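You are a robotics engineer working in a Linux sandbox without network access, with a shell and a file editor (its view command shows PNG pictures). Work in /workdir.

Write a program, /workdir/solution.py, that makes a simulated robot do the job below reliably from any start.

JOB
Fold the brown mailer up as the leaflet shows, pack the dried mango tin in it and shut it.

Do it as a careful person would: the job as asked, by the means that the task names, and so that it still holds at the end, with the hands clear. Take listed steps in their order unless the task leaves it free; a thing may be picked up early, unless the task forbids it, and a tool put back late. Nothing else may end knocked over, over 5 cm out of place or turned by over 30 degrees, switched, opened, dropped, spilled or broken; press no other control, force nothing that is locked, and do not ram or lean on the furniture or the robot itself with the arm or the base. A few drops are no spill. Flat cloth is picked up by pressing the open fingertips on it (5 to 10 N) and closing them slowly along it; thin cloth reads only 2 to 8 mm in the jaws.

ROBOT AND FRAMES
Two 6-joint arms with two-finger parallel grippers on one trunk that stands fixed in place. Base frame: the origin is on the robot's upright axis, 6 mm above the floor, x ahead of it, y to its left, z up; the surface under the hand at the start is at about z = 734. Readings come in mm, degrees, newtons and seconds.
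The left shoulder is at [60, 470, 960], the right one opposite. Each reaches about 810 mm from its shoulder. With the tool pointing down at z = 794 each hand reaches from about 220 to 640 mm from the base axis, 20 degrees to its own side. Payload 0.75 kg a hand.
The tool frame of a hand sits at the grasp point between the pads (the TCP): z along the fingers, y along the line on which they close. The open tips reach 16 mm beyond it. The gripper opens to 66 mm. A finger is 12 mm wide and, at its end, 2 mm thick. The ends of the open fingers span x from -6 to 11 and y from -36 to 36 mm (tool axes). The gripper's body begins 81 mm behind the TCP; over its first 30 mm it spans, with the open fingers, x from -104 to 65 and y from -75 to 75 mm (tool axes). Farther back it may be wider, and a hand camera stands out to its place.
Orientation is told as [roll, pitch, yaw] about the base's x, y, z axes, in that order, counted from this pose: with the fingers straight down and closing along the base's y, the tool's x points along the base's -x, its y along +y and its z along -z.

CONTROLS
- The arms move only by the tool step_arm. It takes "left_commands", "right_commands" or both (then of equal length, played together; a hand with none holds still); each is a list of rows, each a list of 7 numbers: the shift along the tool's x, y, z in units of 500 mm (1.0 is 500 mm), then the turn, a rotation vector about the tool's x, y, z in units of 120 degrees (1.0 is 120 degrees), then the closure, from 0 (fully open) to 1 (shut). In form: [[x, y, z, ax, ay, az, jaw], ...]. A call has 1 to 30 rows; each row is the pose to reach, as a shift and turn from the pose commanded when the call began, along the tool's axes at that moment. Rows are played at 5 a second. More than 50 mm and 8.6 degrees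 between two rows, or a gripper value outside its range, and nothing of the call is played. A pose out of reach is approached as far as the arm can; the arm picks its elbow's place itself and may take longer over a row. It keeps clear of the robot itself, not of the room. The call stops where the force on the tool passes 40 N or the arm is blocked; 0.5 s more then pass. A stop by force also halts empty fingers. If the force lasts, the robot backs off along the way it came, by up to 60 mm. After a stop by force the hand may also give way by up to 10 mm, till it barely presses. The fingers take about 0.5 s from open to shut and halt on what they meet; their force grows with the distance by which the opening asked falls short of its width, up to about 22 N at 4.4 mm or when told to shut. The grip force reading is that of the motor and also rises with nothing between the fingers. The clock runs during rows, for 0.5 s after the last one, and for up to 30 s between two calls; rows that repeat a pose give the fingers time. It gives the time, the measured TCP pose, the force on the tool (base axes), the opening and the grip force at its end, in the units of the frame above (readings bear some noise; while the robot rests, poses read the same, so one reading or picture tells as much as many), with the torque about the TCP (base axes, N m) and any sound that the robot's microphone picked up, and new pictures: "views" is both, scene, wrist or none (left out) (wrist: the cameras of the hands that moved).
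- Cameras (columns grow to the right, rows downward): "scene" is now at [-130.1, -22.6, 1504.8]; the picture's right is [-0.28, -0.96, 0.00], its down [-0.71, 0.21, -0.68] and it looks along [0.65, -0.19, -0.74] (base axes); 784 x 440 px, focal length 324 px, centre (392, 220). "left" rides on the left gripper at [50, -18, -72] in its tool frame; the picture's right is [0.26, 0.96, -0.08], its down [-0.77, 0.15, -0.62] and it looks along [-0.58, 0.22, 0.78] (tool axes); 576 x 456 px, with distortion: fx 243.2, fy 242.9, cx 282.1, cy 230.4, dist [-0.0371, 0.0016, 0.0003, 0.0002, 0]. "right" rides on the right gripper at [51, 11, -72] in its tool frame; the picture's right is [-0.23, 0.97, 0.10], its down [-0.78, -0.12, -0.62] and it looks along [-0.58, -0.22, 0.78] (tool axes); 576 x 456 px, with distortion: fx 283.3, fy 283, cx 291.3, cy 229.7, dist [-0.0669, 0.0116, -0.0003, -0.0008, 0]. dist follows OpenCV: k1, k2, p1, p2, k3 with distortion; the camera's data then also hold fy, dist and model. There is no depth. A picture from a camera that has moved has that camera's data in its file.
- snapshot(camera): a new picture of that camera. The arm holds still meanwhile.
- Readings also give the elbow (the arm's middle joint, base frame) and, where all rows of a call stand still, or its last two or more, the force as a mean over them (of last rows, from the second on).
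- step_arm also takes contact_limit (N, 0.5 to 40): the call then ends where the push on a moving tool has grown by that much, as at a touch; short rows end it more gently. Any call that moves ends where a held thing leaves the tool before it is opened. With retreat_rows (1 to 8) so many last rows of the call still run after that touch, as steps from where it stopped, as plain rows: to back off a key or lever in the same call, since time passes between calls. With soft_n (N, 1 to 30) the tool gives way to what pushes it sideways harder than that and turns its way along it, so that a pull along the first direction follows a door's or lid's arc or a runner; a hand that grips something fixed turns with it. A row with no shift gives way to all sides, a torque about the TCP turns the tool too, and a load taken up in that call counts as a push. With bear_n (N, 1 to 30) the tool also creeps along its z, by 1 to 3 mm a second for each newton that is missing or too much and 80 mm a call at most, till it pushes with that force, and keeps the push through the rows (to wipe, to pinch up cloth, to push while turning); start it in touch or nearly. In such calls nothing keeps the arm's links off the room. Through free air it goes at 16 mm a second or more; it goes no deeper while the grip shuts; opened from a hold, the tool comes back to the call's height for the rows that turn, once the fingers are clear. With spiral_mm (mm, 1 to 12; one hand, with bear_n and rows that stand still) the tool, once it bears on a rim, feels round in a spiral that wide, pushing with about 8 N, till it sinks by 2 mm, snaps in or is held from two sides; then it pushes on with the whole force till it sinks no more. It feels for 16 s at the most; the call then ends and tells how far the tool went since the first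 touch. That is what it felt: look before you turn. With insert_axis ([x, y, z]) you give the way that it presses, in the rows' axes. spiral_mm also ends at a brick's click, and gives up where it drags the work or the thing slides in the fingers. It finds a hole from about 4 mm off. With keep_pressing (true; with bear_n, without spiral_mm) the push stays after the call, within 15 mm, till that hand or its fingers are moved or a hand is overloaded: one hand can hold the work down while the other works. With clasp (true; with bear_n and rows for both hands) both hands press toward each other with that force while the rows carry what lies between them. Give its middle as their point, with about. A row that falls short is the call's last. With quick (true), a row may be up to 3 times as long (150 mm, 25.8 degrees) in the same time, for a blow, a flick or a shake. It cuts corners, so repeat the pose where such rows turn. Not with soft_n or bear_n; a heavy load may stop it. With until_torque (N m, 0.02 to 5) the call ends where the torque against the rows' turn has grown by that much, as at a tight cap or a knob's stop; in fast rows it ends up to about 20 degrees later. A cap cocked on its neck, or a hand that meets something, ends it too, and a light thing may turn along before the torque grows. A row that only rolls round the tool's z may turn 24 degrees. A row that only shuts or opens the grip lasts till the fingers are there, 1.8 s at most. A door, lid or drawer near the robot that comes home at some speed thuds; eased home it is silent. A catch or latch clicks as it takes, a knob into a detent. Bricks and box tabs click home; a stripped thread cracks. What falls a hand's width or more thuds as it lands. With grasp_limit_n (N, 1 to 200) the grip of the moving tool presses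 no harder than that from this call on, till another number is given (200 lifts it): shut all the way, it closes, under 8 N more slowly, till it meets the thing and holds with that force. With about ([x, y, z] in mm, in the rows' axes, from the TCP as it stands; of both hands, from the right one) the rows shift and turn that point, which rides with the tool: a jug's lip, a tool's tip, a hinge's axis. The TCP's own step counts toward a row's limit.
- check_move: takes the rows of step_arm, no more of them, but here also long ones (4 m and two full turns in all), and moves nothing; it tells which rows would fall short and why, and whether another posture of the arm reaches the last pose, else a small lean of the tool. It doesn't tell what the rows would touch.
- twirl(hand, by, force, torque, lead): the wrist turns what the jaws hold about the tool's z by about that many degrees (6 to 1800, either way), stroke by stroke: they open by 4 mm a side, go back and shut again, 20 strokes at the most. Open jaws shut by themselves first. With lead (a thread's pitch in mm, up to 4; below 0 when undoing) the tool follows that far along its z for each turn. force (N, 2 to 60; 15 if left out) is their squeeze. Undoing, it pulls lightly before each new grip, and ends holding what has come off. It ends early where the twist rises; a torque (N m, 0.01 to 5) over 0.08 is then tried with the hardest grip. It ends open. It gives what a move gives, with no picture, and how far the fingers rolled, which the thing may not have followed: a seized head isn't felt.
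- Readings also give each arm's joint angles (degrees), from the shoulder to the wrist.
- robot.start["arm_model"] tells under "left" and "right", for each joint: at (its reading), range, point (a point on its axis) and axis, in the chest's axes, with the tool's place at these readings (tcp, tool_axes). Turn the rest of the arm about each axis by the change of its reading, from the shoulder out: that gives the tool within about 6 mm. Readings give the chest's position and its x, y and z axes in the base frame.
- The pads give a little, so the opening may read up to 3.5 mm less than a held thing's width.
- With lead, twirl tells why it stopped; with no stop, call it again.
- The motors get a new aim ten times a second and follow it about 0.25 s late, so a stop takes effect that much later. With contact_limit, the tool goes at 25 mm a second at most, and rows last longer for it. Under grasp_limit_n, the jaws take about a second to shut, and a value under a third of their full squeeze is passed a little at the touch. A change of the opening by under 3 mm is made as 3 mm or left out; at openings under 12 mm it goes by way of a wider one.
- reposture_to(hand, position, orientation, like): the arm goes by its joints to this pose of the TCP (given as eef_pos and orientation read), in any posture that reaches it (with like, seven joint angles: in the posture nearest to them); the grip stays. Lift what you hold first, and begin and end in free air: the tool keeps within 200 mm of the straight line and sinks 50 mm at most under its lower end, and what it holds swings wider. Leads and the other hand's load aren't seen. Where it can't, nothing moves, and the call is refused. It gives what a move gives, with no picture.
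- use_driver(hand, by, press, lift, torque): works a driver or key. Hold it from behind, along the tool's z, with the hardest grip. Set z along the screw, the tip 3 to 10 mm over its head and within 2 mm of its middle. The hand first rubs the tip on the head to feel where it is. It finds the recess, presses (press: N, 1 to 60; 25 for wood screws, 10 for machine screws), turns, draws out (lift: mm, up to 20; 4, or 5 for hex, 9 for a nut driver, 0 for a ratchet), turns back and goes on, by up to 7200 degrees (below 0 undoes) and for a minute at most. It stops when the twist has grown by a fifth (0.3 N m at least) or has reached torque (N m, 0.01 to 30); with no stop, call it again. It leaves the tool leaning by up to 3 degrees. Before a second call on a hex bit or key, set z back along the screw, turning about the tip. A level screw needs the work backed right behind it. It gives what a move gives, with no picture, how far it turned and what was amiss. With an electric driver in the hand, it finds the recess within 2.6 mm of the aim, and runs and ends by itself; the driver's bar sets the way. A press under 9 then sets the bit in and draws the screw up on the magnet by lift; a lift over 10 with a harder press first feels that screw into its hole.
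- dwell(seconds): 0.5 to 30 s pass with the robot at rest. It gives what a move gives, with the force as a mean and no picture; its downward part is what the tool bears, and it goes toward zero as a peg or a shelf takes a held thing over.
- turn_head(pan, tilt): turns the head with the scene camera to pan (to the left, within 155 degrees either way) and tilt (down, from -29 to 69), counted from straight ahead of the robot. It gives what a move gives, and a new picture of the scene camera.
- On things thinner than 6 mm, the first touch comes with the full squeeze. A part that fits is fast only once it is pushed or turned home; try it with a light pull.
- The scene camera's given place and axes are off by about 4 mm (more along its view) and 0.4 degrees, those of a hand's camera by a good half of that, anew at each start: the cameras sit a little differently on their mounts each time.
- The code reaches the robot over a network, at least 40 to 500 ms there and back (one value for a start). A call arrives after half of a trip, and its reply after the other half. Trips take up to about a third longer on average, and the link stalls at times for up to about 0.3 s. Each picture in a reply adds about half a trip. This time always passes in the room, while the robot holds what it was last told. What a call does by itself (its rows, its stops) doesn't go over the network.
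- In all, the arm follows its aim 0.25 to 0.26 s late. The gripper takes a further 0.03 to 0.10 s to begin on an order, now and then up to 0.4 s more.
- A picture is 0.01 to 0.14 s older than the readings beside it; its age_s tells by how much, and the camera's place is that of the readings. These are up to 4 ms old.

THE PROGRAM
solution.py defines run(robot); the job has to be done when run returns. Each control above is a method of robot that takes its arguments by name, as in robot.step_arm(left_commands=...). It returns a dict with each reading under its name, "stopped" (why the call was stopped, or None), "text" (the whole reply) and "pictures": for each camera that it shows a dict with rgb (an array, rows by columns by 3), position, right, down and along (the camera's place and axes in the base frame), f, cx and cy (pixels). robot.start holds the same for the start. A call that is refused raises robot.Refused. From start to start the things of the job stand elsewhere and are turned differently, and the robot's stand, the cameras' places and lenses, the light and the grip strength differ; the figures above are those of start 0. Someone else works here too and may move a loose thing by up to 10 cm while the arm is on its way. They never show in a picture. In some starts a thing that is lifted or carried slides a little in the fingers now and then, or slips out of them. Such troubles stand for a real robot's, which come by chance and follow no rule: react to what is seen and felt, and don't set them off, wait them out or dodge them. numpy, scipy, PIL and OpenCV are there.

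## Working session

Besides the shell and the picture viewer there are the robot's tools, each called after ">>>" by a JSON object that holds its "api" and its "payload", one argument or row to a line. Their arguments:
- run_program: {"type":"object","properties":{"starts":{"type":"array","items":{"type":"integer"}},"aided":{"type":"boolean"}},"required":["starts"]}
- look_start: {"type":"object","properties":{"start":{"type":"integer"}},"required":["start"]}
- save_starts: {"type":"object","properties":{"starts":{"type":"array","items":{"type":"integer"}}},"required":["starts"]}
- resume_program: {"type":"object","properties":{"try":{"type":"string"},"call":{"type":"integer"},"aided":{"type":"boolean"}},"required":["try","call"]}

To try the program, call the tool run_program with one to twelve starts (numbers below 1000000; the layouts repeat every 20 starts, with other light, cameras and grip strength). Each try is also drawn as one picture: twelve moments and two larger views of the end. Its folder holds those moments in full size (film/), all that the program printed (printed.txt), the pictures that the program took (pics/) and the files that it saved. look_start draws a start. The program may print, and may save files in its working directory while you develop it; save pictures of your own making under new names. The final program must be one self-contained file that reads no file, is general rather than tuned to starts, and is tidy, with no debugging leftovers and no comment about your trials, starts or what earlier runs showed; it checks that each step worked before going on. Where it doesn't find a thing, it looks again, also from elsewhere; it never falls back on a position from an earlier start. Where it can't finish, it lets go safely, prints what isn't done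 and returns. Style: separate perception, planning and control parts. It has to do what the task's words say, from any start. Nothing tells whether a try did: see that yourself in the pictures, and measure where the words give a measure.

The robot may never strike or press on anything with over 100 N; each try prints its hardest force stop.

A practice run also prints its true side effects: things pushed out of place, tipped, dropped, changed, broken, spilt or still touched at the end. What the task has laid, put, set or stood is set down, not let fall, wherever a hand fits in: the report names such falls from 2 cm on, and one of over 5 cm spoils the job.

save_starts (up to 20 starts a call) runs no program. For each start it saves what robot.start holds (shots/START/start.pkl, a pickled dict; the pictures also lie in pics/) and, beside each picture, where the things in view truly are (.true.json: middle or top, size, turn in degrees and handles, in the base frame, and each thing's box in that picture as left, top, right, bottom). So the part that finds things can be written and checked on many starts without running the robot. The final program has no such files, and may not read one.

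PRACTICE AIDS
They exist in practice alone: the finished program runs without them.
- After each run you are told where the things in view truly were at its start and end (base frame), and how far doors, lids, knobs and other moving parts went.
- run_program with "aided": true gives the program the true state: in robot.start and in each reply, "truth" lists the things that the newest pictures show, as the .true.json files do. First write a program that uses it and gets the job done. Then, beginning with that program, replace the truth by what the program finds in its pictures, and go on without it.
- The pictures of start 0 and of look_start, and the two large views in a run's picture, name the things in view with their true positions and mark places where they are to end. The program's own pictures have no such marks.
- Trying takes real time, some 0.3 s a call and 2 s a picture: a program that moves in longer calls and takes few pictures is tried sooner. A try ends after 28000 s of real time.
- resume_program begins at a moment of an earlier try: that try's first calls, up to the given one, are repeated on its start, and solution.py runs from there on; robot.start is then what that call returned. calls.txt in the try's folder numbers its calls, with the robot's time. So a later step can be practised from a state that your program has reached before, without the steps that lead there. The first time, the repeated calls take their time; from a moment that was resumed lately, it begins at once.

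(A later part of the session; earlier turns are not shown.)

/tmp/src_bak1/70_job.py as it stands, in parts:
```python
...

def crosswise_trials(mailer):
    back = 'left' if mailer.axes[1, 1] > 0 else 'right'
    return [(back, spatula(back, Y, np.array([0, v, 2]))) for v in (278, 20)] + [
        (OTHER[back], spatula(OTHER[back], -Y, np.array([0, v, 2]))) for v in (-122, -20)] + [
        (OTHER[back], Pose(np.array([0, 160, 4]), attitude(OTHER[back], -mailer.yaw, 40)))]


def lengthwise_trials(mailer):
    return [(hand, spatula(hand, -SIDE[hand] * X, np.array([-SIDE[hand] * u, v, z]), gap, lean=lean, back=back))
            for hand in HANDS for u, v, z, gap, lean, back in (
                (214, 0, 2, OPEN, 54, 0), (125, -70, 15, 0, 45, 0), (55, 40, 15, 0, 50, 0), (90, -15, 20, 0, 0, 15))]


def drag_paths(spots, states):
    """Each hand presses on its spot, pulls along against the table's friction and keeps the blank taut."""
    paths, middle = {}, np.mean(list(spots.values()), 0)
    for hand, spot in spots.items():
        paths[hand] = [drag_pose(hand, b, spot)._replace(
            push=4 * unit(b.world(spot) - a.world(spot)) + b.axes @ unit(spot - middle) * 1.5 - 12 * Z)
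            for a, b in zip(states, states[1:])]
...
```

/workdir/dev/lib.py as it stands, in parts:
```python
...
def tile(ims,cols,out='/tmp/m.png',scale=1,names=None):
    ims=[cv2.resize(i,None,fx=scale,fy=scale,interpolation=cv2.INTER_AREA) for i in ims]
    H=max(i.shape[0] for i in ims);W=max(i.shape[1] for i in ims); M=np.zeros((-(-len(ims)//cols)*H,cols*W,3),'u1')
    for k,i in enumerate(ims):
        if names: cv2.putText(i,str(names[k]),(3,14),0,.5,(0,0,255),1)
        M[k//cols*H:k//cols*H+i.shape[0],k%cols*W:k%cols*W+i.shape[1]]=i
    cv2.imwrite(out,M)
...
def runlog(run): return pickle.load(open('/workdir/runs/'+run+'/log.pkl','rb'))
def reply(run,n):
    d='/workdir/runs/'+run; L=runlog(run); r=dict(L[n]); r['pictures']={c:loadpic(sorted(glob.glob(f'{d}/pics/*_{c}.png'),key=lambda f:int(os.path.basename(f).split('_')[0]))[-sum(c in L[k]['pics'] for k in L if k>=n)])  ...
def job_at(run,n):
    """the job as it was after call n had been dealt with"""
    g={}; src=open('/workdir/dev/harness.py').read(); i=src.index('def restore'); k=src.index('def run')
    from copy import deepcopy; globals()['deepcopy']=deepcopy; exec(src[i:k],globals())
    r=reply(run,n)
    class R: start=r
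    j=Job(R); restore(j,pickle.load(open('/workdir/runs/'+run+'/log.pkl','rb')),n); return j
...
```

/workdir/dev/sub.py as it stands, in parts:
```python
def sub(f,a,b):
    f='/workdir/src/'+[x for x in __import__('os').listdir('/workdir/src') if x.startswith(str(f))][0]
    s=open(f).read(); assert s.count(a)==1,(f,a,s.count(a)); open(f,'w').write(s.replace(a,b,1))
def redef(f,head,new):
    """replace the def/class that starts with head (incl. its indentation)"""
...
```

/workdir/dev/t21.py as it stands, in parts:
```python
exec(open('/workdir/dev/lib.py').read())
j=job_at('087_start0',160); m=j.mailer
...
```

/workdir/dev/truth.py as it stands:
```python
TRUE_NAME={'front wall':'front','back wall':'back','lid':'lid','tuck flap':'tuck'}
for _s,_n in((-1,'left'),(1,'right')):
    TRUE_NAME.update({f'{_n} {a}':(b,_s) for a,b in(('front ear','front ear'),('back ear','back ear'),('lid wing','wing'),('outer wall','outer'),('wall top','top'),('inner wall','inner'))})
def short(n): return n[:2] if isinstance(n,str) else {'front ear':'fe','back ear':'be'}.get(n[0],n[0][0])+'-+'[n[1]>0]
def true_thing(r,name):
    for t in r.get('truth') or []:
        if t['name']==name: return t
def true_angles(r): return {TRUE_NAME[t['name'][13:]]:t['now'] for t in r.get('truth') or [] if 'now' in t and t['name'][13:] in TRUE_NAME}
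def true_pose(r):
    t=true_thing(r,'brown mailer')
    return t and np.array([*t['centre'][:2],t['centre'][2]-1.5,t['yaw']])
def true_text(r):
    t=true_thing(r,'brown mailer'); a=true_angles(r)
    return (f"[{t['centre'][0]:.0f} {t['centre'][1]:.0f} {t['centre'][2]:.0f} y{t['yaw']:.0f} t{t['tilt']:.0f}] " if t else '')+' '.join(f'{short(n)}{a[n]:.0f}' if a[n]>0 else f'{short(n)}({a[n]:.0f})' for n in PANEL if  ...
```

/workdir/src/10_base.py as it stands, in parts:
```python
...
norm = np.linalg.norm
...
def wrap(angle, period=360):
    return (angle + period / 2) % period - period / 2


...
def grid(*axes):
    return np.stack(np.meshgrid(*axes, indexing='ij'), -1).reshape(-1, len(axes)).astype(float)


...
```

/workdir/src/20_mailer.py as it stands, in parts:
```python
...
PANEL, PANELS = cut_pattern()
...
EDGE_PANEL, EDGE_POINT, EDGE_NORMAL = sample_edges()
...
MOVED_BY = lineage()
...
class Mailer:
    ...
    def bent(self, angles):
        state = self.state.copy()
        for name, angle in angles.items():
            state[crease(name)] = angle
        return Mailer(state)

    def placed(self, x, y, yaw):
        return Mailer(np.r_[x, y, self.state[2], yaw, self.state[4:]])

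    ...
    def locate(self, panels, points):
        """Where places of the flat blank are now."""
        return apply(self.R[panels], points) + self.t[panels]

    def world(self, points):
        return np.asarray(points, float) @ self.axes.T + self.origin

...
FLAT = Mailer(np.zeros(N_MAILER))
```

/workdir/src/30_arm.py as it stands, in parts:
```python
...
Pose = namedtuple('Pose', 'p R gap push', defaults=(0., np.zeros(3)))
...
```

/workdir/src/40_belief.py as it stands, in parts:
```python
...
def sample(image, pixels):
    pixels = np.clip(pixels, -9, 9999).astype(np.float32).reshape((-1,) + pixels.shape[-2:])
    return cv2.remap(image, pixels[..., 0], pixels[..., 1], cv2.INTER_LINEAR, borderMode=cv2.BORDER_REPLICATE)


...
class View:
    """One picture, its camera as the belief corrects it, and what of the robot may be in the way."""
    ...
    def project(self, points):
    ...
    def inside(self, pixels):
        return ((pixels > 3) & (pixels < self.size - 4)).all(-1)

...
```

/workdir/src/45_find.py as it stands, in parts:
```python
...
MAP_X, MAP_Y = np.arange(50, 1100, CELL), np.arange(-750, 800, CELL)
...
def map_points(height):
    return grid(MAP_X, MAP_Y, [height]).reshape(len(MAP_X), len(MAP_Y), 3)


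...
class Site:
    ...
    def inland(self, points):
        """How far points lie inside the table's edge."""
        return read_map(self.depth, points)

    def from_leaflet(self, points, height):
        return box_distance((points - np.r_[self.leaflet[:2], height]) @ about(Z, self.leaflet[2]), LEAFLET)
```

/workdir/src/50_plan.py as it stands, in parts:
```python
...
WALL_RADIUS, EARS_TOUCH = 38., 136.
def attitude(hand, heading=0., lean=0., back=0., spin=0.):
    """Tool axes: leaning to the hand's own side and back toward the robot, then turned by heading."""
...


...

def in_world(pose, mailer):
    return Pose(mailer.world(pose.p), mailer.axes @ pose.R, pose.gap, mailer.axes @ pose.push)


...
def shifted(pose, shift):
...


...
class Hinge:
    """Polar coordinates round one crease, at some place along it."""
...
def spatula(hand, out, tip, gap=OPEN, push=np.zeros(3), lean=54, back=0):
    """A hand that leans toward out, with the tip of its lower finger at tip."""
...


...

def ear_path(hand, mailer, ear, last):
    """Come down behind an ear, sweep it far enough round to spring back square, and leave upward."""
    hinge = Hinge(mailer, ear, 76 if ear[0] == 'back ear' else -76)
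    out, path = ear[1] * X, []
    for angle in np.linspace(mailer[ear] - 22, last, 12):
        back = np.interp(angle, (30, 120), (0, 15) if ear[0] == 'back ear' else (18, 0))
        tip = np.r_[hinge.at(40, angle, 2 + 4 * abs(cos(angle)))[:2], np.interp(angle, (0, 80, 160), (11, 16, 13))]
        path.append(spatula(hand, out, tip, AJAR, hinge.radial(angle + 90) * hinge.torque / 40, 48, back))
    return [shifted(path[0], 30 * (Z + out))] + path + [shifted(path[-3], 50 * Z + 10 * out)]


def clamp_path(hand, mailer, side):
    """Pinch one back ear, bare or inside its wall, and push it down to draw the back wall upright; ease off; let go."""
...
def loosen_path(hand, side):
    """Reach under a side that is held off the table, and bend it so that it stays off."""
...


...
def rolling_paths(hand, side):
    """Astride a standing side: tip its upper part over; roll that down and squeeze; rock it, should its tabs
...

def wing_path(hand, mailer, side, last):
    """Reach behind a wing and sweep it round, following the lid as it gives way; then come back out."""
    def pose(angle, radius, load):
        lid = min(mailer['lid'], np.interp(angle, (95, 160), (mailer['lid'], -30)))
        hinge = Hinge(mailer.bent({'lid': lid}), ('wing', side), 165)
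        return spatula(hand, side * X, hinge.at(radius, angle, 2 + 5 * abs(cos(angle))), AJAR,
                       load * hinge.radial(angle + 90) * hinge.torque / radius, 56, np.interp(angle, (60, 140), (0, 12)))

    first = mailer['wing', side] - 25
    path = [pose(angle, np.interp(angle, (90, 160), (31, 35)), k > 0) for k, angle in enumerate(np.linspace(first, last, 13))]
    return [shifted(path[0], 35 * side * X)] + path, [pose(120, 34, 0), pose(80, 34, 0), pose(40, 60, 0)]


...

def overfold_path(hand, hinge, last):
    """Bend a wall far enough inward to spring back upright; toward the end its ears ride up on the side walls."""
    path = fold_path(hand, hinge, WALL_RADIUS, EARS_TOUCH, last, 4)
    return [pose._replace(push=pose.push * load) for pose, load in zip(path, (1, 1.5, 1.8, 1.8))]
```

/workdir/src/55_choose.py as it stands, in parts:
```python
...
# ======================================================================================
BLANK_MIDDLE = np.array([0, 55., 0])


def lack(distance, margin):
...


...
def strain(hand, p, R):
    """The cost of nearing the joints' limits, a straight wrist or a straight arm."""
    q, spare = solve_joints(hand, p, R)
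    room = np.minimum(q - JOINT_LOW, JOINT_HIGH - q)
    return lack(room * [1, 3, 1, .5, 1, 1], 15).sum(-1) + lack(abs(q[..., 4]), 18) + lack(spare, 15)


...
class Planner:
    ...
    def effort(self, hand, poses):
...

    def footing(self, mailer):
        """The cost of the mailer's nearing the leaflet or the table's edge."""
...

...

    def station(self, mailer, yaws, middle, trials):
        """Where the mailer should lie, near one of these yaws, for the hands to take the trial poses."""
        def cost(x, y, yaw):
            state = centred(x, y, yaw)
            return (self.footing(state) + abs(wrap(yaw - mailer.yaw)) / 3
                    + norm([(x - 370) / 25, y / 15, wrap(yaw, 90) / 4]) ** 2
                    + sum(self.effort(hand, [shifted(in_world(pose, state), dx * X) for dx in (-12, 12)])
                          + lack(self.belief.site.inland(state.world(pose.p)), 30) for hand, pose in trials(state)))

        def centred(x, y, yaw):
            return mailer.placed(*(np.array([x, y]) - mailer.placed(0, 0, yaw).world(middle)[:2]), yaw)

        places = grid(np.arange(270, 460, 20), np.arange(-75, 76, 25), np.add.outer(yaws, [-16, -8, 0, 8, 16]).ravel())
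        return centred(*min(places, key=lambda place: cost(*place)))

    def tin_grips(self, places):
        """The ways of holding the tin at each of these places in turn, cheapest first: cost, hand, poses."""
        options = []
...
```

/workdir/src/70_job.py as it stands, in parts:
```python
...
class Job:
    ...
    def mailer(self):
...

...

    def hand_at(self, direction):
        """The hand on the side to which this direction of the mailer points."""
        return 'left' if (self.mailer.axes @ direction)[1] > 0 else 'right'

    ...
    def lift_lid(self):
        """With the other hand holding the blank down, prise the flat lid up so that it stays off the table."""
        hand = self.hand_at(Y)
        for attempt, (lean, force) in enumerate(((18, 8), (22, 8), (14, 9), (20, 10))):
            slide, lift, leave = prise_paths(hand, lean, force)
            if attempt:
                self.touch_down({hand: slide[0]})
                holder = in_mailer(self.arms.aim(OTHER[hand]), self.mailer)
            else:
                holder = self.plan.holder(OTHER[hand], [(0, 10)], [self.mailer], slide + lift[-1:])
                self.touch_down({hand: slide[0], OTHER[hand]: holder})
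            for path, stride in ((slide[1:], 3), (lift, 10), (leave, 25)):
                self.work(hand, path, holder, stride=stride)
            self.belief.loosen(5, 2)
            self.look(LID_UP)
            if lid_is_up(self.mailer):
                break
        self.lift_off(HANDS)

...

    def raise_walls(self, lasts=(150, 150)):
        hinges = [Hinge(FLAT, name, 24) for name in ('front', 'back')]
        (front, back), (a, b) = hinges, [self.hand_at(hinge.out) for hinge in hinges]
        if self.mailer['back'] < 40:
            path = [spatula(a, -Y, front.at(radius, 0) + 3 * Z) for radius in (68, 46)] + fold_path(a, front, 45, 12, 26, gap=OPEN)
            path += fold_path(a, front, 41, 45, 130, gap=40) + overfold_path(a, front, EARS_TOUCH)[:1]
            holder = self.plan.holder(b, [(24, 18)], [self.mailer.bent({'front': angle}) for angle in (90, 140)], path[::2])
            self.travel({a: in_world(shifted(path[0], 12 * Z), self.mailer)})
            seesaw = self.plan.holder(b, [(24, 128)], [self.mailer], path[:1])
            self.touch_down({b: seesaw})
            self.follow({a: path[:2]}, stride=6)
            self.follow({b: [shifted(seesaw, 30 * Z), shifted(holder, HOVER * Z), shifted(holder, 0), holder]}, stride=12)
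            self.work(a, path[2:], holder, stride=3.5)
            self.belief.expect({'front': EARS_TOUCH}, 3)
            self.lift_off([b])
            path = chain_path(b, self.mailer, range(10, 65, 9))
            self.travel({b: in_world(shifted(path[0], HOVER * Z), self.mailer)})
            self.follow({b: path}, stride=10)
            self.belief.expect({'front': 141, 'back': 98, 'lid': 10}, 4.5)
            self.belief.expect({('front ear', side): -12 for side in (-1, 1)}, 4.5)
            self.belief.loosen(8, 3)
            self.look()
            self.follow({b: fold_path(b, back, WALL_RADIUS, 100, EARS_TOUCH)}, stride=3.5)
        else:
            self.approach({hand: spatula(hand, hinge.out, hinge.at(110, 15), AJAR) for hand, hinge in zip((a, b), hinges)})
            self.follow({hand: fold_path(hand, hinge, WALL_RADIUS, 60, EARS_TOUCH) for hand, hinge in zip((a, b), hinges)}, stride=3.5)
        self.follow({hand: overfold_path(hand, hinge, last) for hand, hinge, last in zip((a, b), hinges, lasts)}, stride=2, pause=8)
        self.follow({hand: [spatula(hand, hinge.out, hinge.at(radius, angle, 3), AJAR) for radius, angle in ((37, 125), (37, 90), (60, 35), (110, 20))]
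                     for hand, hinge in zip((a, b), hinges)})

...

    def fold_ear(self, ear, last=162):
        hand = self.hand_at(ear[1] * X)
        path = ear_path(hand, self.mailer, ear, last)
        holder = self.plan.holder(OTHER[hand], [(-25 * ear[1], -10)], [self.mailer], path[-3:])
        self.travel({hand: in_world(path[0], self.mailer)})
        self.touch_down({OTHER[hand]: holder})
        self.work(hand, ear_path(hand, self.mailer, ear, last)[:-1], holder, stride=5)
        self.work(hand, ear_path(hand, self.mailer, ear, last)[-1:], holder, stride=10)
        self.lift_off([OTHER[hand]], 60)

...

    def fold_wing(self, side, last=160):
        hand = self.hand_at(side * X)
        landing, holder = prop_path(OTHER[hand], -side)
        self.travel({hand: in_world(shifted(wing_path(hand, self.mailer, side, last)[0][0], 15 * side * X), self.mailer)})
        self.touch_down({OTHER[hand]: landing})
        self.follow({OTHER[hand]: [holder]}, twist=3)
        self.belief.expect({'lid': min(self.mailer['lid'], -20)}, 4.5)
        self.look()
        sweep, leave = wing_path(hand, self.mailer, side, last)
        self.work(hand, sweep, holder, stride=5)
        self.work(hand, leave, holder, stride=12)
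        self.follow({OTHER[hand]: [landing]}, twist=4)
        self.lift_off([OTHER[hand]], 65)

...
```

View /tmp/m.png

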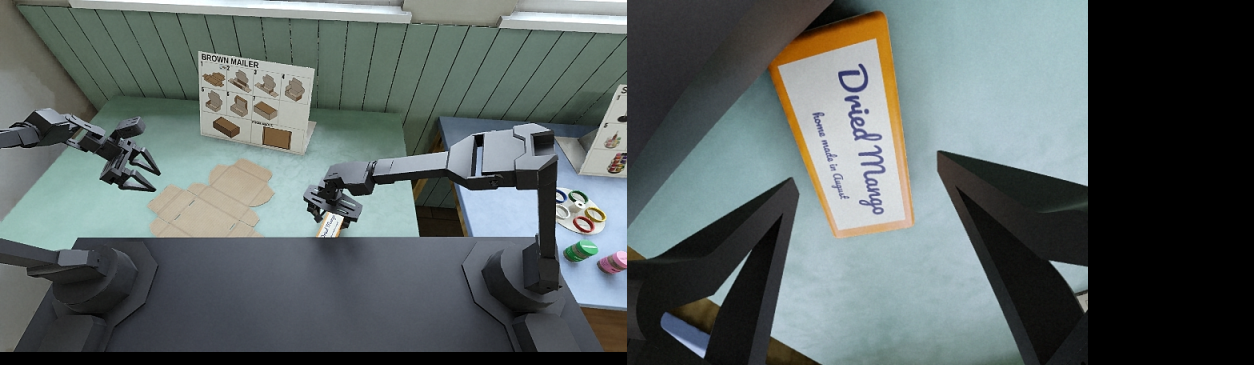

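```bash
cd /workdir && cat > /tmp/a.py <<'E'
exec(open('/workdir/dev/lib.py').read())
run='090_start17'; L=runlog(run)
print(np.array(L[9]['call'][1]['right_commands'])[:7]*[500,500,500,120,120,120,1]); print(L[9]['text'][:400])
ims=[]
for n,c in ((3,'right'),(19,'right'),(12,'right'),(3,'left')):
    j=job_at(run,n); r=reply(run,n); v=View(c,r,j.belief); im=np.clip(r['pictures'][c]['rgb'][...,::-1].astype(float)**.6*11,0,255).astype('u1').copy()
    for z,col in ((895,(0,0,255)),(840,(0,255,0)),(790,(255,0,0)),(742,(0,255,255))):
        P=grid([150],np.arange(-600,600,8),[z]); px=v.project(P); ok=v.inside(px)
        for p in px[ok>0]: cv2.circle(im,tuple(np.int32(p)),1,col,-1)
    ims.append(im)
tile(ims,2)
E
python3 /tmp/a.py
```

```text
[[   1.28    7.68  -31.96   -1.95    0.15   -0.11    1.  ]
 [ -19.94    3.9   -29.62   -1.76    0.09   -1.5     1.  ]
 [ -39.69    3.05  -30.02   -1.82    0.05   -2.66    1.  ]
 [ -59.51    2.55  -28.65   -1.7     0.04   -3.83    1.  ]
 [ -79.16   -0.41  -20.29   -0.53    0.23   -4.98    1.  ]
 [ -98.82   -1.23  -20.7    -0.6     0.26   -6.16    1.  ]
 [-118.49   -2.05  -21.1    -0.68    0.29   -7.34    1.  ]]
time: 32.0
left_eef_pos: [270.8, 368.0, 988.9]
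left_orientation: [-0.3, 0.6, -70.0]
left_wrist_force: [-0.5, -0.1, -0.2]
left_torque: [0.07, -0.05, -0.01]
left_width: 66.0
left_grasp_force: 0.0
left_joint angles: [26.0, -21.5, 0.0, 125.5, -0.3, 76.7, -43.9]
left_elbow: [11.0, 494.1, 1261.0]
right_eef_pos: [239.5, -62.1, 766.2]
right_orientation: [-0.8, 1.6, -25.3]
right_wrist_force: [0.3, -2.5, 0.
```

View /tmp/m.png

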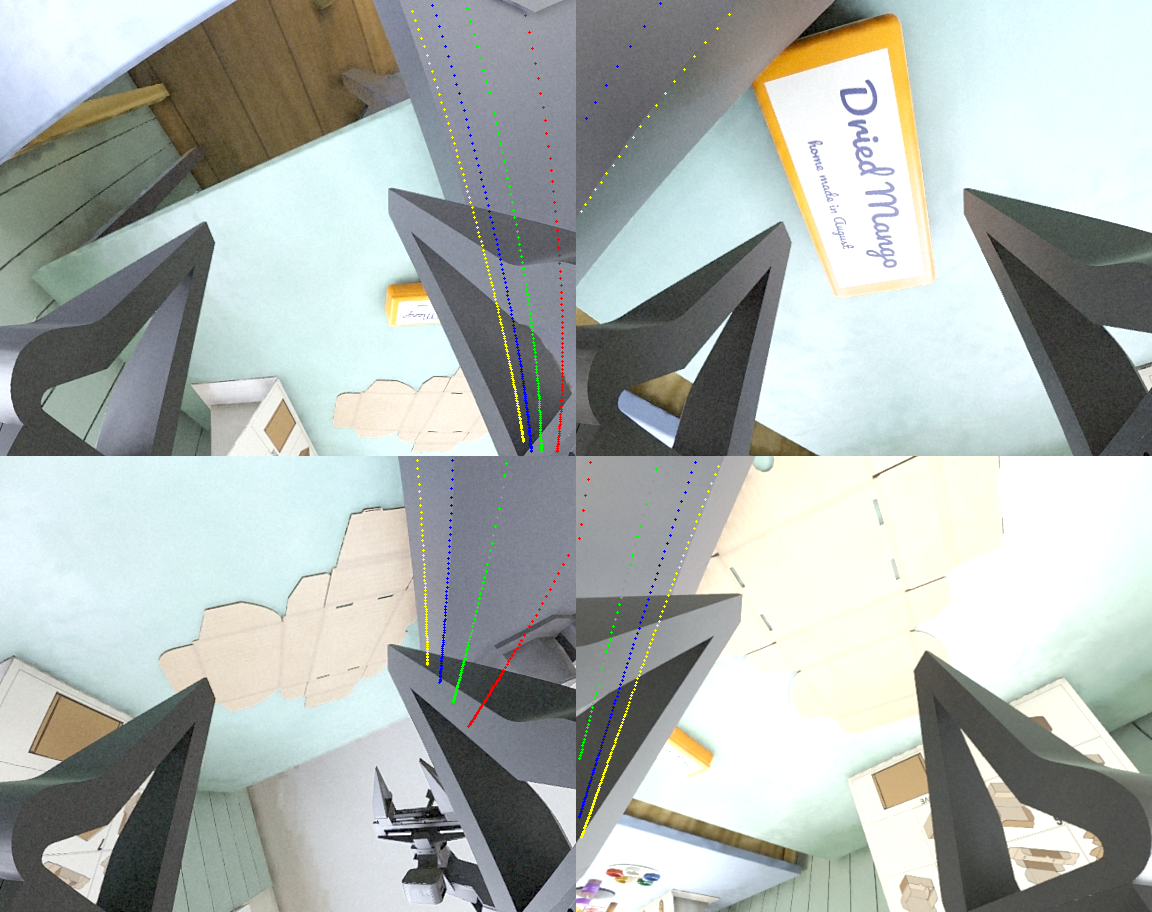

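```bash
cd /workdir && grep -n "DECK" src/*.py; sed -n '/^class View/,/^class Edges/p' src/40_belief.py | head -75; cat > /tmp/a.py <<'E'
exec(open('/workdir/dev/lib.py').read())
run='090_start17'; L=runlog(run)
ims=[]
for n,c in ((3,'scene'),(3,'right'),(19,'right'),(5,'right'),(12,'right'),(12,'left'),(3,'left')):
    j=job_at(run,n); r=reply(run,n); v=View(c,r,j.belief); g=cv2.GaussianBlur(v.logs[...,1],(0,0),1)
    out=[]
    for z in (770,790,810):
        xs=np.arange(150,220,.5); ys=np.arange(-200,500,6)
        P=grid(xs,ys,[z]); px=v.project(P); ok=(v.inside(px)>0).reshape(len(xs),-1).all(0)
        if ok.sum()<3: ok=(v.inside(px)>0).reshape(len(xs),-1)[30:100].all(0)
        s=sample(g,px[None]).reshape(len(xs),-1)[:,ok]; d=np.median(s[4:]-s[:-4],1); out.append((z,xs[2+d.argmax()],round(float(d.max()),2)))
    print(n,c,v.eye,out)
E
python3 /tmp/a.py
```

```text
src/30_arm.py:12:DECK = np.array([[[-300, -600, 840], [155, 600, 895]]], float)
src/40_belief.py:127:        self.solids = [(np.zeros(3), np.eye(3), DECK)]
src/55_choose.py:54:        cost = lack(points[32:, 2].min() - height, 12) + lack(box_distance(points, DECK).min(), 20)
class View:
    """One picture, its camera as the belief corrects it, and what of the robot may be in the way."""

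    def __init__(self, name, reply, belief):
        self.name, self.data = name, reply['pictures'][name]
        self.rgb = self.data['rgb'].astype(np.float32)
        self.size = np.array(self.rgb.shape[1::-1])
        self.white = np.percentile(self.rgb[::4, ::4, :2].mean(2), 97)
        self.logs = logs = np.log(self.rgb + .15 * self.white)
        self.fields = {}
        self.redness, self.lightness = logs[..., 0] - logs[..., 1], logs[..., :2].mean(2)
        joints = {hand: read_joints(reply, hand) for hand in HANDS}
        self.known, self.matrix, self.pivot = belief.camera_error(name, np.array(self.data['position']),
                                                                  joints.get(name))
        self.correct(self.known + self.matrix @ belief.x)
        self.solids = [(np.zeros(3), np.eye(3), DECK)]
        if belief.tin is not None:
            self.solids.append((np.r_[belief.tin[:2], belief.x[2]], about(Z, belief.tin[2]), TIN_BOX))
        for hand, q in joints.items():
            boxes, chain = hand_boxes(hand, reply[hand + '_width']), Chain(hand, q)
            boxes = boxes[:8] + [[-2], [2]] if hand == name else boxes + [[-4], [4]]
            self.solids.append((*belief.true_pose(hand, q), boxes))
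            if hand != name:
                self.solids.append((chain.elbow, chain.fore, np.array([[[-35, -45, -30], [35, 45, 300]]])))

    def correct(self, error):
        R = turn(error[3:])
        self.eye = self.pivot + R @ (self.data['position'] - self.pivot) + error[:3]
        self.axes = R @ np.stack([self.data[key] for key in ('right', 'down', 'along')], 1)

    def project(self, points):
        data, local = self.data, (points - self.eye) @ self.axes
        depth = np.maximum(local[..., 2], .5 * norm(local[..., :2], axis=-1) + 1e-6)
        x, y = local[..., 0] / depth, local[..., 1] / depth
        k1, k2, p1, p2, k3 = data.get('dist', np.zeros(5))
        r = x * x + y * y
        swell = 1 + r * (k1 + r * (k2 + r * k3)) + 2 * (p1 * y + p2 * x)
        return np.stack([(x * swell + p2 * r) * data['f'] + data['cx'],
                         (y * swell + p1 * r) * data.get('fy', data['f']) + data['cy']], -1)

    def inside(self, pixels):
        return ((pixels > 3) & (pixels < self.size - 4)).all(-1)

    def sees(self, points):
        seen = self.inside(self.project(points))
        for p, R, boxes in self.solids:
            seen[seen] = ~box_hides((self.eye - p) @ R, (points[seen] - p) @ R, boxes)
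        return seen

    def edge_strength(self, pixels, normals, rim, blur, contrast=1):
        """0 to 1: a fall in redness across the mailer's rim, a change in lightness across its other edges."""
        if blur not in self.fields:
            self.fields[blur] = np.dstack([slopes(self.redness, blur) / -.10, slopes(self.lightness, blur) / .15])
            self.fields[blur] *= 2.5 * np.hypot(blur, 1)
        field = sample(self.fields[blur], pixels).reshape(pixels.shape[:-1] + (4,))
        slope = np.where(rim[..., None], field[..., :2], field[..., 2:])
        across = dot(slope, normals)
        across = np.where(rim, np.maximum(across, 0), abs(across))
        return np.tanh(across / contrast) * (across ** 2 / (dot(slope, slope) + 1e-6)) ** 2 * self.inside(pixels)


class Edges:
3 scene [-127.63   -0.66 1494.63] [(770, np.float64(209.5), 0.15), (790, np.float64(200.0), 0.16), (810, np.float64(190.5), 0.16)]
3 right [ 250.59 -412.27 1060.29] [(770, np.float64(193.0), 0.01), (790, np.float64(189.0), 0.01), (810, np.float64(201.0), 0.01)]
19 right [194.45 -26.33 883.08] [(770, np.float64(178.0), 0.37), (790, np.float64(181.0), 0.41), (810, np.float64(183.5), 0.41)]
5 right [195.56 -31.39 880.54] [(770, np.float64(182.5), 0.37), (790, np.float64(185.0), 0.39), (810, np.float64(187.0), 0.4)]
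12 right [271.65 -67.99 968.47] [(770, np.float64(179.0), 0.14), (790, np.float64(188.0), 0.15), (810, np.float64(197.5), 0.14)]
12 left [278.23 481.26 971.85] [(770, np.float64(180.0), 0.1), (790, np.float64(187.5), 0.05), (810, np.float64(196.5), 0.01)]
3 left [ 248.3   409.39 1060.3 ] [(770, np.float64(182.0), 0.01), (790, np.float64(185.0), 0.01), (810, np.float64(188.5), 0.01)]
```

```bash
cd /workdir && cat src/20_mailer.py | sed -n 1,155p; cat dev/sub.py; ls -d runs/*start6 runs/*start15 runs/*start16
```

```text
# ======================================================================================
# Model of the mailer.  Its frame: origin on the table under the middle of the floor,
# u along the front wall, v toward the lid.  Side -1 is at negative u, side +1 opposite.
# ======================================================================================
CARD = 3.0
Panel = namedtuple('Panel', 'parent pivot out outline')


def rectangle(u0, u1, v0, v1):
    return [(u0, v0), (u1, v0), (u1, v1), (u0, v1)]


def mirrored(outline, su=1, sv=1):
    return [(su * u, sv * v) for u, v in outline[::su * sv]]


def cut_pattern():
    """The panels of the flat blank, each with its crease and its outline, parents first."""
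    notch = [(0.1, -100), (5.5, -101.5), (9.5, -105.5), (11, -111.3), (87.4, -111.3), (87.4, -56.5)]
    tuck = [(75, 219), (74.6, 246), (72.6, 253.7), (68.7, 259.3), (63, 263.2), (54.5, 266.3)]
    ear = [(87.4, 59.6), (135.5, 59.6), (139.5, 64), (139.5, 93), (113, 106.5), (87.4, 108.5)]
    wing = [(79.5, 113), (89, 116), (99, 123.5), (107, 132.5), (114.5, 143.5), (123, 159), (123, 197),
            (79.5, 213)]
    inner = [(202, 18.7), (205, 21.2), (205, 39), (202, 41.4), (202, 51.3), (150.7, 54.2)]
    rows = [('floor', None, 0, Y, rectangle(-90.7, 90.7, -56.5, 56.5)),
            ('front', 'floor', 56.5, -Y, notch + mirrored(notch, -1)),
            ('back', 'floor', 56.5, Y, rectangle(-87.4, 87.4, 56.5, 109.5)),
            ('lid', 'back', 109.5, Y, rectangle(-79.5, 79.5, 109.5, 219)),
            ('tuck', 'lid', 219, Y, tuck + mirrored(tuck, -1))]
    for s in (-1, 1):
        rows += [(('front ear', s), 'front', 87.4, s * X, mirrored(ear, s, -1)),
                 (('back ear', s), 'back', 87.4, s * X, mirrored(ear, s)),
                 (('wing', s), 'lid', 79.5, s * X, mirrored(wing, s)),
                 (('outer', s), 'floor', 90.7, s * X, mirrored(rectangle(90.7, 143.8, -57.8, 57.8), s)),
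                 (('top', s), ('outer', s), 143.8, s * X, mirrored(rectangle(143.8, 150.7, -53.9, 53.9), s)),
                 (('inner', s), ('top', s), 150.7, s * X, mirrored(mirrored(inner, 1, -1) + inner, s))]
    index = {row[0]: k for k, row in enumerate(rows)}
    return index, [Panel(index.get(parent), out * reach + Z * CARD / 2, out, np.array(outline, float))
                   for _, parent, reach, out, outline in rows]


PANEL, PANELS = cut_pattern()
N_MAILER = 3 + len(PANELS)
SLOTS = [np.array(mirrored(rectangle(81.2, 85.8, 18.2, 42), su, sv)[::-1]) for su in (-1, 1) for sv in (-1, 1)]
SHEET_ORIGIN, SHEET_SCALE = np.array([-220, -130]), 4


def draw_sheet():
    sheet = np.full((420 * SHEET_SCALE, 440 * SHEET_SCALE), 255, np.uint8)
    for k, outline in [(k, panel.outline) for k, panel in enumerate(PANELS)] + [(255, slot) for slot in SLOTS]:
        cv2.fillPoly(sheet, [np.int32(np.round((outline - SHEET_ORIGIN) * SHEET_SCALE))], k)
    return sheet


SHEET = draw_sheet()


def panel_at(points):
    """Which panel lies at these places of the flat blank (255: none)."""
    cell = np.clip((points[..., :2] - SHEET_ORIGIN) * SHEET_SCALE + .5, 0, np.array(SHEET.shape[::-1]) - 1)
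    return SHEET[cell[..., 1].astype(int), cell[..., 0].astype(int)]


def sample_edges(spacing=5):
    """Points along all outlines: their panel, their place on the blank and their outward normal."""
    rows = []
    for k, outline in [(k, panel.outline) for k, panel in enumerate(PANELS)] + [(0, slot) for slot in SLOTS]:
        for a, b in zip(outline, np.roll(outline, -1, 0)):
            count, (du, dv) = int(norm(b - a) / spacing), unit(b - a)
            rows += [(k, *(a + (b - a) * (i + .5) / count), CARD / 2, dv, -du, 0) for i in range(count)]
    rows = np.array(rows)
    return rows[:, 0].astype(int), rows[:, 1:4], rows[:, 4:]


def sample_faces(spacing=12):
    points = grid(np.arange(-198, 199, spacing), np.arange(-106, 265, spacing), [CARD / 2])
    points = points[panel_at(points) < 255]
    return panel_at(points).astype(int), points


def lineage():
    """[i, k] tells whether the crease of panel k moves panel i."""
    moved = np.eye(len(PANELS), dtype=bool)
    for k, panel in enumerate(PANELS[1:], 1):
        moved[k] |= moved[panel.parent]
    return moved


EDGE_PANEL, EDGE_POINT, EDGE_NORMAL = sample_edges()
FACE_PANEL, FACE_POINT = sample_faces()
MOVED_BY = lineage()
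PIVOTS = np.array([panel.pivot for panel in PANELS])
AXES = np.cross([panel.out for panel in PANELS], Z)


def crease(name):
    """Where a crease's angle is kept in a mailer's state."""
    return 3 + PANEL[name]


class Mailer:
    """The mailer in one state: x, y, table height, yaw, then the angles of all creases."""

    def __init__(self, state):
        self.state = state = np.array(state[:N_MAILER], float)
        self.origin, self.yaw = state[:3], state[3]
        bends = turn(AXES * state[3:, None])
        self.R, self.t = np.empty_like(bends), np.empty_like(PIVOTS)
        self.R[0], self.t[0] = about(Z, self.yaw), self.origin
        for k, panel in enumerate(PANELS[1:], 1):
            self.R[k] = self.R[panel.parent] @ bends[k]
            self.t[k] = self.t[panel.parent] + (self.R[panel.parent] - self.R[k]) @ panel.pivot
        self.axes = self.R[0]

    def __getitem__(self, name):
        return self.state[crease(name)]

    def bent(self, angles):
        state = self.state.copy()
        for name, angle in angles.items():
            state[crease(name)] = angle
        return Mailer(state)

    def placed(self, x, y, yaw):
        return Mailer(np.r_[x, y, self.state[2], yaw, self.state[4:]])

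    def unplaced(self):
        return Mailer(np.r_[0, 0, 0, 0, self.state[4:]])

    def locate(self, panels, points):
        """Where places of the flat blank are now."""
        return apply(self.R[panels], points) + self.t[panels]

    def world(self, points):
        return np.asarray(points, float) @ self.axes.T + self.origin

    def local(self, points):
        return (points - self.origin) @ self.axes

    def surface(self):
        return np.vstack([self.locate(FACE_PANEL, FACE_POINT), self.locate(EDGE_PANEL, EDGE_POINT)[::2]])

    def cast(self, eye, rays):
        """The distance and the panel of the first card that each ray meets."""
        starts = np.einsum('kji,kj->ki', self.R, eye - self.t)[:, None]
        ways = rays @ self.R
        depth = (CARD / 2 - starts[..., 2]) / np.where(abs(ways[..., 2]) < 1e-6, 1e-6, ways[..., 2])
        hit = panel_at(starts + depth[..., None] * ways) == np.arange(len(PANELS))[:, None]
        depth = np.where(hit & (depth > 0), depth, np.inf)
        return depth.min(0), depth.argmin(0)


FLAT = Mailer(np.zeros(N_MAILER))


def sub(f,a,b):
    f='/workdir/src/'+[x for x in __import__('os').listdir('/workdir/src') if x.startswith(str(f))][0]
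    s=open(f).read(); assert s.count(a)==1,(f,a,s.count(a)); open(f,'w').write(s.replace(a,b,1))
def redef(f,head,new):
    """replace the def/class that starts with head (incl. its indentation)"""
    import re
    f='/workdir/src/'+[x for x in __import__('os').listdir('/workdir/src') if x.startswith(str(f))][0]
    L=open(f).read().split('\n'); I=[i for i,l in enumerate(L) if l.startswith(head)]; assert len(I)==1,(head,I); i=I[0]
    ind=len(head)-len(head.lstrip()); j=i+1
    while j<len(L) and (not L[j].strip() or len(L[j])-len(L[j].lstrip())>ind): j+=1
    while not L[j-1].strip(): j-=1
    if not new:
        while j<len(L) and not L[j].strip(): j+=1
    open(f,'w').write('\n'.join(L[:i]+(new.strip('\n').split('\n') if new else [])+L[j:]))
runs/071_start6
runs/078_start6
runs/089_start15
runs/089_start16
```

```bash
cd /workdir && python3 - <<'E'
exec(open('/workdir/dev/sub.py').read())
sub(30,"DECK = np.array([[[-300, -600, 840], [155, 600, 895]]], float)","DECK_EDGE = 181.\nDECK = np.array([[[-300, -600, 772], [DECK_EDGE, 600, 836]]])")
sub(55,"""            return (self.footing(state) + abs(wrap(yaw - mailer.yaw)) / 3
""","""            ears = state.locate(EDGE_PANEL, EDGE_POINT)[np.isin(EDGE_PANEL, RAISED_FIRST)]
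            return (self.footing(state) + lack(ears[:, 0].min() - DECK_EDGE, 25) + abs(wrap(yaw - mailer.yaw)) / 3
""")
sub(55,"BLANK_MIDDLE = np.array([0, 55., 0])","BLANK_MIDDLE = np.array([0, 55., 0])\nRAISED_FIRST = np.flatnonzero(MOVED_BY[:, [PANEL['front'], PANEL['back']]].any(1))")
E
cat > dev/maps.py <<'E'
exec(open('/workdir/dev/lib.py').read())
ims=[];names=[]
for s in map(int,sys.argv[1:]):
    run=[d for d in sorted(glob.glob(f'/workdir/runs/*_start{s}')) if os.path.exists(d+'/log.pkl') and 3 in runlog(d.split('/')[-1])][-1].split('/')[-1]
    j=job_at(run,3); t=time.time(); m=j.mailer; P=j.plan
    a=P.station(m,(0,180),(0,65,0),crosswise_trials); b=P.station(m.bent({'front': 88, 'back': 88, 'lid': -25, 'tuck': 60}),(-90,),(0,0,0),lengthwise_trials)
    print(s,f'{time.time()-t:.0f}s',end=' ')
    for st,tr in ((a,crosswise_trials),(b,lengthwise_trials)):
        print(np.int32(st.state[[0,1,3]]),'foot',int(P.footing(st)),'eff',[int(P.effort(h,[in_world(p,st)])) for h,p in tr(st)],end=' ')
    print()
    site=j.belief.site; im=np.zeros(site.depth.shape+(3,),'u1'); im[site.depth>0]=(90,140,90); im[site.from_leaflet(map_points(0),0)<0]=(255,255,255); im[MAP_X<181]//=2; im[MAP_X<181]+=40
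    for st,col in ((m,(120,120,120)),(a,(0,160,255)),(b,(255,80,0))):
        for p in st.locate(EDGE_PANEL,EDGE_POINT): im[max(0,int((p[0]-50)/5)),int((p[1]+750)/5)]=col
    im[:,150]=0
    ims.append(im[150::-1,270:50:-1].copy()); names.append(s)
tile(ims,4,scale=1.5,names=names)
E
(python3 dev/maps.py 1 7 8 11 14 17 19 0 2 3 4 5) 2>&1 | tail -20
```

```text
1 3s [370  65 180] foot 11 eff [0, 0, 0, 0, 0] [370   0 -90] foot 0 eff [0, 0, 0, 0, 0, 0, 0, 0] 
7 3s [ 392 -112  -16] foot 12 eff [0, 9, 0, 0, 0] [ 410  -75 -106] foot 0 eff [0, 0, 49, 0, 0, 0, 0, 0] 
8 3s [399  64 172] foot 5 eff [0, 0, 0, 0, 0] [ 390   75 -106] foot 0 eff [0, 0, 0, 0, 0, 0, 0, 0] 
11 3s [350 140 180] foot 47 eff [0, 0, 0, 0, 0] [370   0 -90] foot 0 eff [0, 0, 0, 0, 0, 0, 0, 0] 
14 3s [390 -65   0] foot 0 eff [0, 0, 0, 0, 0] [370   0 -90] foot 0 eff [0, 0, 0, 0, 0, 0, 0, 0] 
17 3s [370 -65   0] foot 0 eff [0, 0, 0, 0, 0] [370   0 -90] foot 0 eff [0, 0, 0, 0, 0, 0, 0, 0] 
19 3s [450 -90   0] foot 3 eff [0, 0, 0, 0, 0] [450 -25 -98] foot 0 eff [0, 0, 0, 0, 0, 0, 0, 0] 
Traceback (most recent call last):
  File "/workdir/dev/maps.py", line 4, in <module>
    run=[d for d in sorted(glob.glob(f'/workdir/runs/*_start{s}')) if os.path.exists(d+'/log.pkl') and 3 in runlog(d.split('/')[-1])][-1].split('/')[-1]
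                                                                                                            ~~~~~~^^^^^^^^^^^^^^^^^^
  File "<string>", line 25, in runlog
EOFError: Ran out of input
```

View /tmp/m.png

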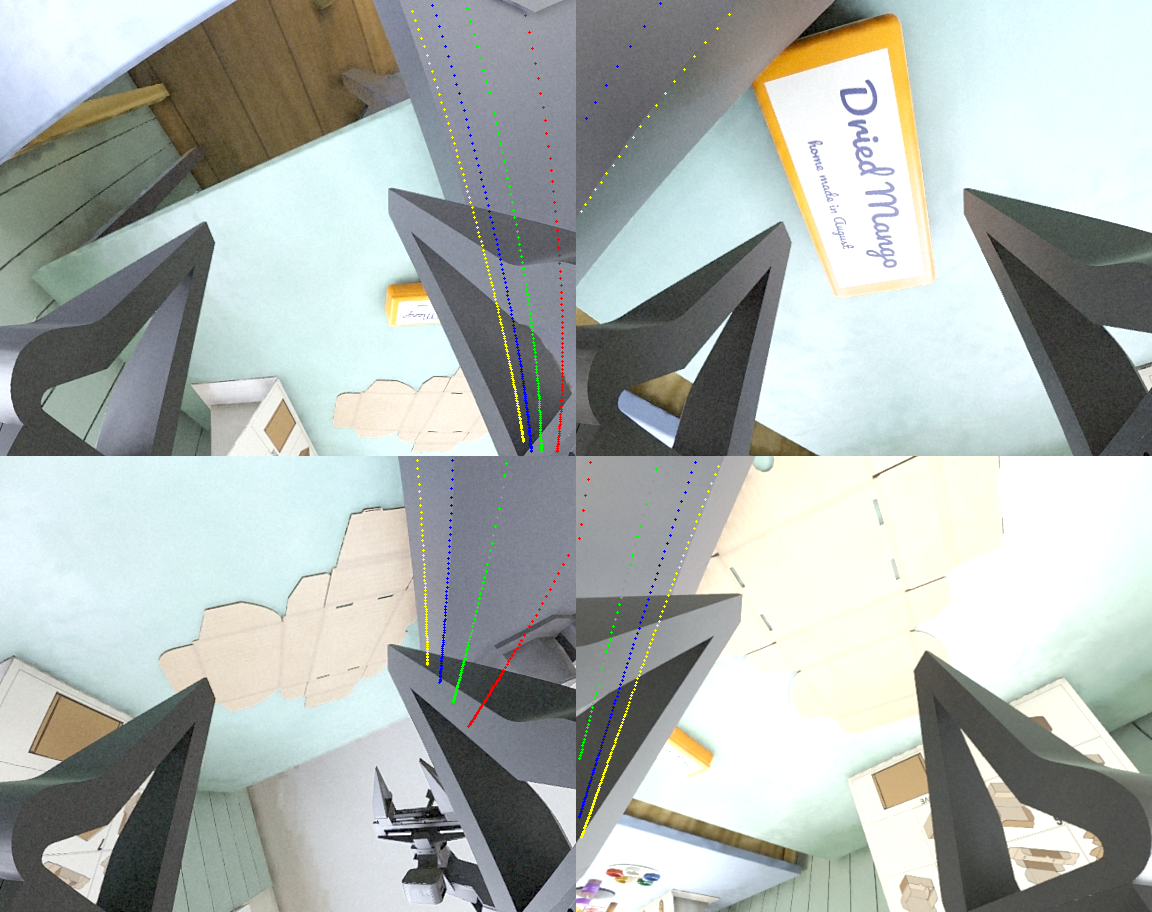

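```bash
cd /workdir && python3 - <<'E'
exec(open('/workdir/dev/sub.py').read())
redef(55,'def crosswise_trials','''
def crosswise_trials(mailer):
    """The farthest poses that creasing the tuck and raising the walls ask for."""
    front, back = hand_at(mailer, -Y), hand_at(mailer, Y)
    return [(back, spatula(back, Y, 280 * Y)), (back, overfold_path(back, Hinge(FLAT, 'back', 24))[-1]),
            (front, spatula(front, -Y, -125 * Y)), (front, overfold_path(front, Hinge(FLAT, 'front', 24))[-1]),
            (front, Pose(165 * Y, attitude(front, -mailer.yaw, 40)))]
''')
redef(55,'def lengthwise_trials','''
def lengthwise_trials(mailer):
    """The farthest poses that folding the ears, the sides and the wings asks for."""
    trials = []
    for side in (-1, 1):
        hand = hand_at(mailer, side * X)
        poses = [loosen_path(hand, side)[0], rolling_paths(hand, side)[3][-1], clamp_path(hand, mailer, side)[3]]
        for ear in ('front ear', 'back ear'):
            poses += ear_path(hand, mailer, (ear, side))[:-1:4]
        trials += [(hand, pose) for pose in poses + wing_path(hand, mailer, side)[0][::13]]
    return trials
''')
redef(55,'    def station','''
    def station(self, mailer, yaws, middle, trials):
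        """Where the mailer should lie, near one of these yaws, for the hands to take the trial poses."""
        options = []
        for yaw in np.add.outer(yaws, [-16, -8, 0, 8, 16]).ravel():
            turned = mailer.placed(0, 0, yaw)
            poses, nearest = trials(turned), turned.locate(EDGE_PANEL, EDGE_POINT)[RAISED_FIRST, 0].min()
            for place in grid(np.arange(290, 500, 20), np.arange(-100, 101, 25)):
                state = mailer.placed(*place - turned.world(middle)[:2], yaw)
                cost = (self.footing(state) + lack(state.origin[0] + nearest - DECK_EDGE, 25) + abs(wrap(yaw - mailer.yaw)) / 3
                        + norm([*(place - [380, 0]) / [25, 15], wrap(yaw, 90) / 4]) ** 2)
                for hand, pose in poses if cost < 1000 else ():
                    cost += (self.effort(hand, [shifted(in_world(pose, state), dx * X) for dx in (-12, 12)])
                             + lack(self.belief.site.inland(state.world(pose.p)), 30) * (pose.p[2] < 5) / 10)
                options.append((cost, state))
        return min(options, key=lambda option: option[0])[1]
''')
sub(55,"RAISED_FIRST = np.flatnonzero(MOVED_BY[:, [PANEL['front'], PANEL['back']]].any(1))","RAISED_FIRST = MOVED_BY[EDGE_PANEL, PANEL['front']] | MOVED_BY[EDGE_PANEL, PANEL['back']]")
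sub(55,"room * [1, 3, 1, .5, 1, 1]","room * [1, 2, 1, .5, 1, 1]")
sub(50,"def in_world(","""def hand_at(mailer, direction):
    \"\"\"The hand on the side to which this direction of the mailer points.\"\"\"
    return 'left' if (mailer.axes @ direction)[1] > 0 else 'right'


def in_world(""")
sub(50,"def ear_path(hand, mailer, ear, last):","def ear_path(hand, mailer, ear):")
sub(50,"np.linspace(mailer[ear] - 22, last, 12)","np.linspace(mailer[ear] - 22, 162, 12)")
sub(50,"def wing_path(hand, mailer, side, last):","def wing_path(hand, mailer, side):")
sub(50,"np.linspace(first, last, 13)","np.linspace(first, 160, 13)")
sub(50,"def overfold_path(hand, hinge, last):","def overfold_path(hand, hinge):")
sub(50,"EARS_TOUCH, last, 4)","EARS_TOUCH, 150, 4)")
redef(70,'    def hand_at','')
s=open('/workdir/src/70_job.py').read()
s=s.replace('self.hand_at(','hand_at(self.mailer, ').replace('ear, last=162','ear').replace('ear, last)','ear)').replace('side, last=160','side').replace('side, last)','side)').replace(', lasts=(150, 150)','').replace('overfold_path(a, front, EARS_TOUCH)','overfold_path(a, front)').replace("overfold_path(hand, hinge, last) for hand, hinge, last in zip((a, b), hinges, lasts)","overfold_path(hand, hinge) for hand, hinge in zip((a, b), hinges)")
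open('/workdir/src/70_job.py','w').write(s)
E
sed -i "s/os.path.exists(d+'\/log.pkl') and 3 in/os.path.exists(d+'\/log.pkl') and os.path.getsize(d+'\/log.pkl')>0 and d>'\/workdir\/runs\/070' and 3 in/" dev/maps.py
(python3 dev/maps.py 1 7 8 11 14 17 19 0 2 3 4 5) 2>&1 | tail -20
```

```text
1 5s [370  65 180] foot 11 eff [0, 0, 0, 0, 0] [410   0 -90] foot 0 eff [0, 0, 0, 0, 0, 0, 0, 0, 0, 0, 0, 0, 0, 0, 0, 0, 0, 0, 0, 0, 0, 0, 0, 0, 0, 0] 
7 4s [400 -89  -8] foot 28 eff [0, 0, 0, 0, 0] [410   0 -90] foot 236 eff [0, 0, 0, 0, 0, 0, 0, 0, 0, 0, 0, 0, 0, 0, 0, 0, 0, 0, 0, 0, 0, 0, 0, 0, 0, 0] 
8 4s [399  64 172] foot 5 eff [0, 0, 0, 0, 0] [470   0 -98] foot 959 eff [0, 0, 0, 0, 0, 0, 0, 0, 0, 0, 0, 0, 0, 0, 0, 4720, 7, 321, 3375, 2278, 5471, 7100, 5391, 5164, 4802, 5816] 
11 4s [350 165 180] foot 17 eff [0, 0, 0, 0, 0] [390   0 -90] foot 0 eff [0, 0, 0, 0, 0, 0, 0, 0, 0, 0, 0, 0, 0, 0, 0, 0, 0, 0, 0, 0, 0, 0, 0, 0, 0, 0] 
14 6s [390 -65   0] foot 0 eff [0, 0, 0, 0, 0] [390   0 -90] foot 0 eff [0, 0, 0, 1, 0, 0, 0, 0, 0, 0, 0, 0, 0, 0, 0, 0, 1, 0, 0, 0, 0, 0, 0, 0, 0, 0] 
17 5s [370 -65   0] foot 0 eff [0, 0, 0, 0, 0] [410 100 -82] foot 0 eff [0, 0, 0, 0, 0, 0, 0, 0, 0, 0, 0, 0, 0, 0, 0, 0, 0, 0, 0, 0, 0, 0, 0, 0, 0, 0] 
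19 5s [430 -90   0] foot 10 eff [0, 0, 0, 0, 0] [410 -25 -90] foot 7 eff [0, 0, 0, 0, 0, 0, 0, 0, 0, 0, 0, 0, 0, 0, 0, 0, 0, 0, 0, 0, 0, 0, 0, 0, 0, 0] 
0 5s [379 -64   8] foot 3 eff [0, 0, 0, 0, 0] [390   0 -90] foot 0 eff [0, 0, 0, 2, 0, 0, 0, 0, 0, 0, 0, 0, 0, 0, 0, 0, 2, 0, 0, 0, 0, 0, 0, 0, 0, 0] 
2 6s [410  65 180] foot 1 eff [0, 0, 0, 0, 0] [410   0 -90] foot 0 eff [0, 0, 0, 0, 0, 0, 0, 0, 0, 0, 0, 0, 0, 0, 0, 0, 0, 0, 0, 0, 0, 0, 0, 0, 0, 0] 
3 6s [390 -65   0] foot 1 eff [0, 0, 0, 0, 0] [390 -25 -90] foot 0 eff [0, 0, 0, 9, 3, 0, 0, 0, 0, 0, 0, 0, 0, 0, 0, 0, 0, 0, 0, 0, 0, 0, 0, 0, 0, 0] 
4 6s [410 -90   0] foot 2 eff [0, 0, 0, 0, 0] [410   0 -90] foot 0 eff [0, 0, 0, 0, 0, 0, 0, 0, 0, 0, 0, 0, 0, 0, 0, 0, 0, 0, 0, 0, 0, 0, 0, 0, 0, 0] 
5 6s [430 -90   0] foot 2 eff [0, 0, 0, 0, 0] [410   0 -90] foot 0 eff [0, 0, 0, 0, 0, 0, 0, 0, 0, 0, 0, 0, 0, 0, 0, 0, 0, 0, 0, 0, 0, 0, 0, 0, 0, 0] 
```

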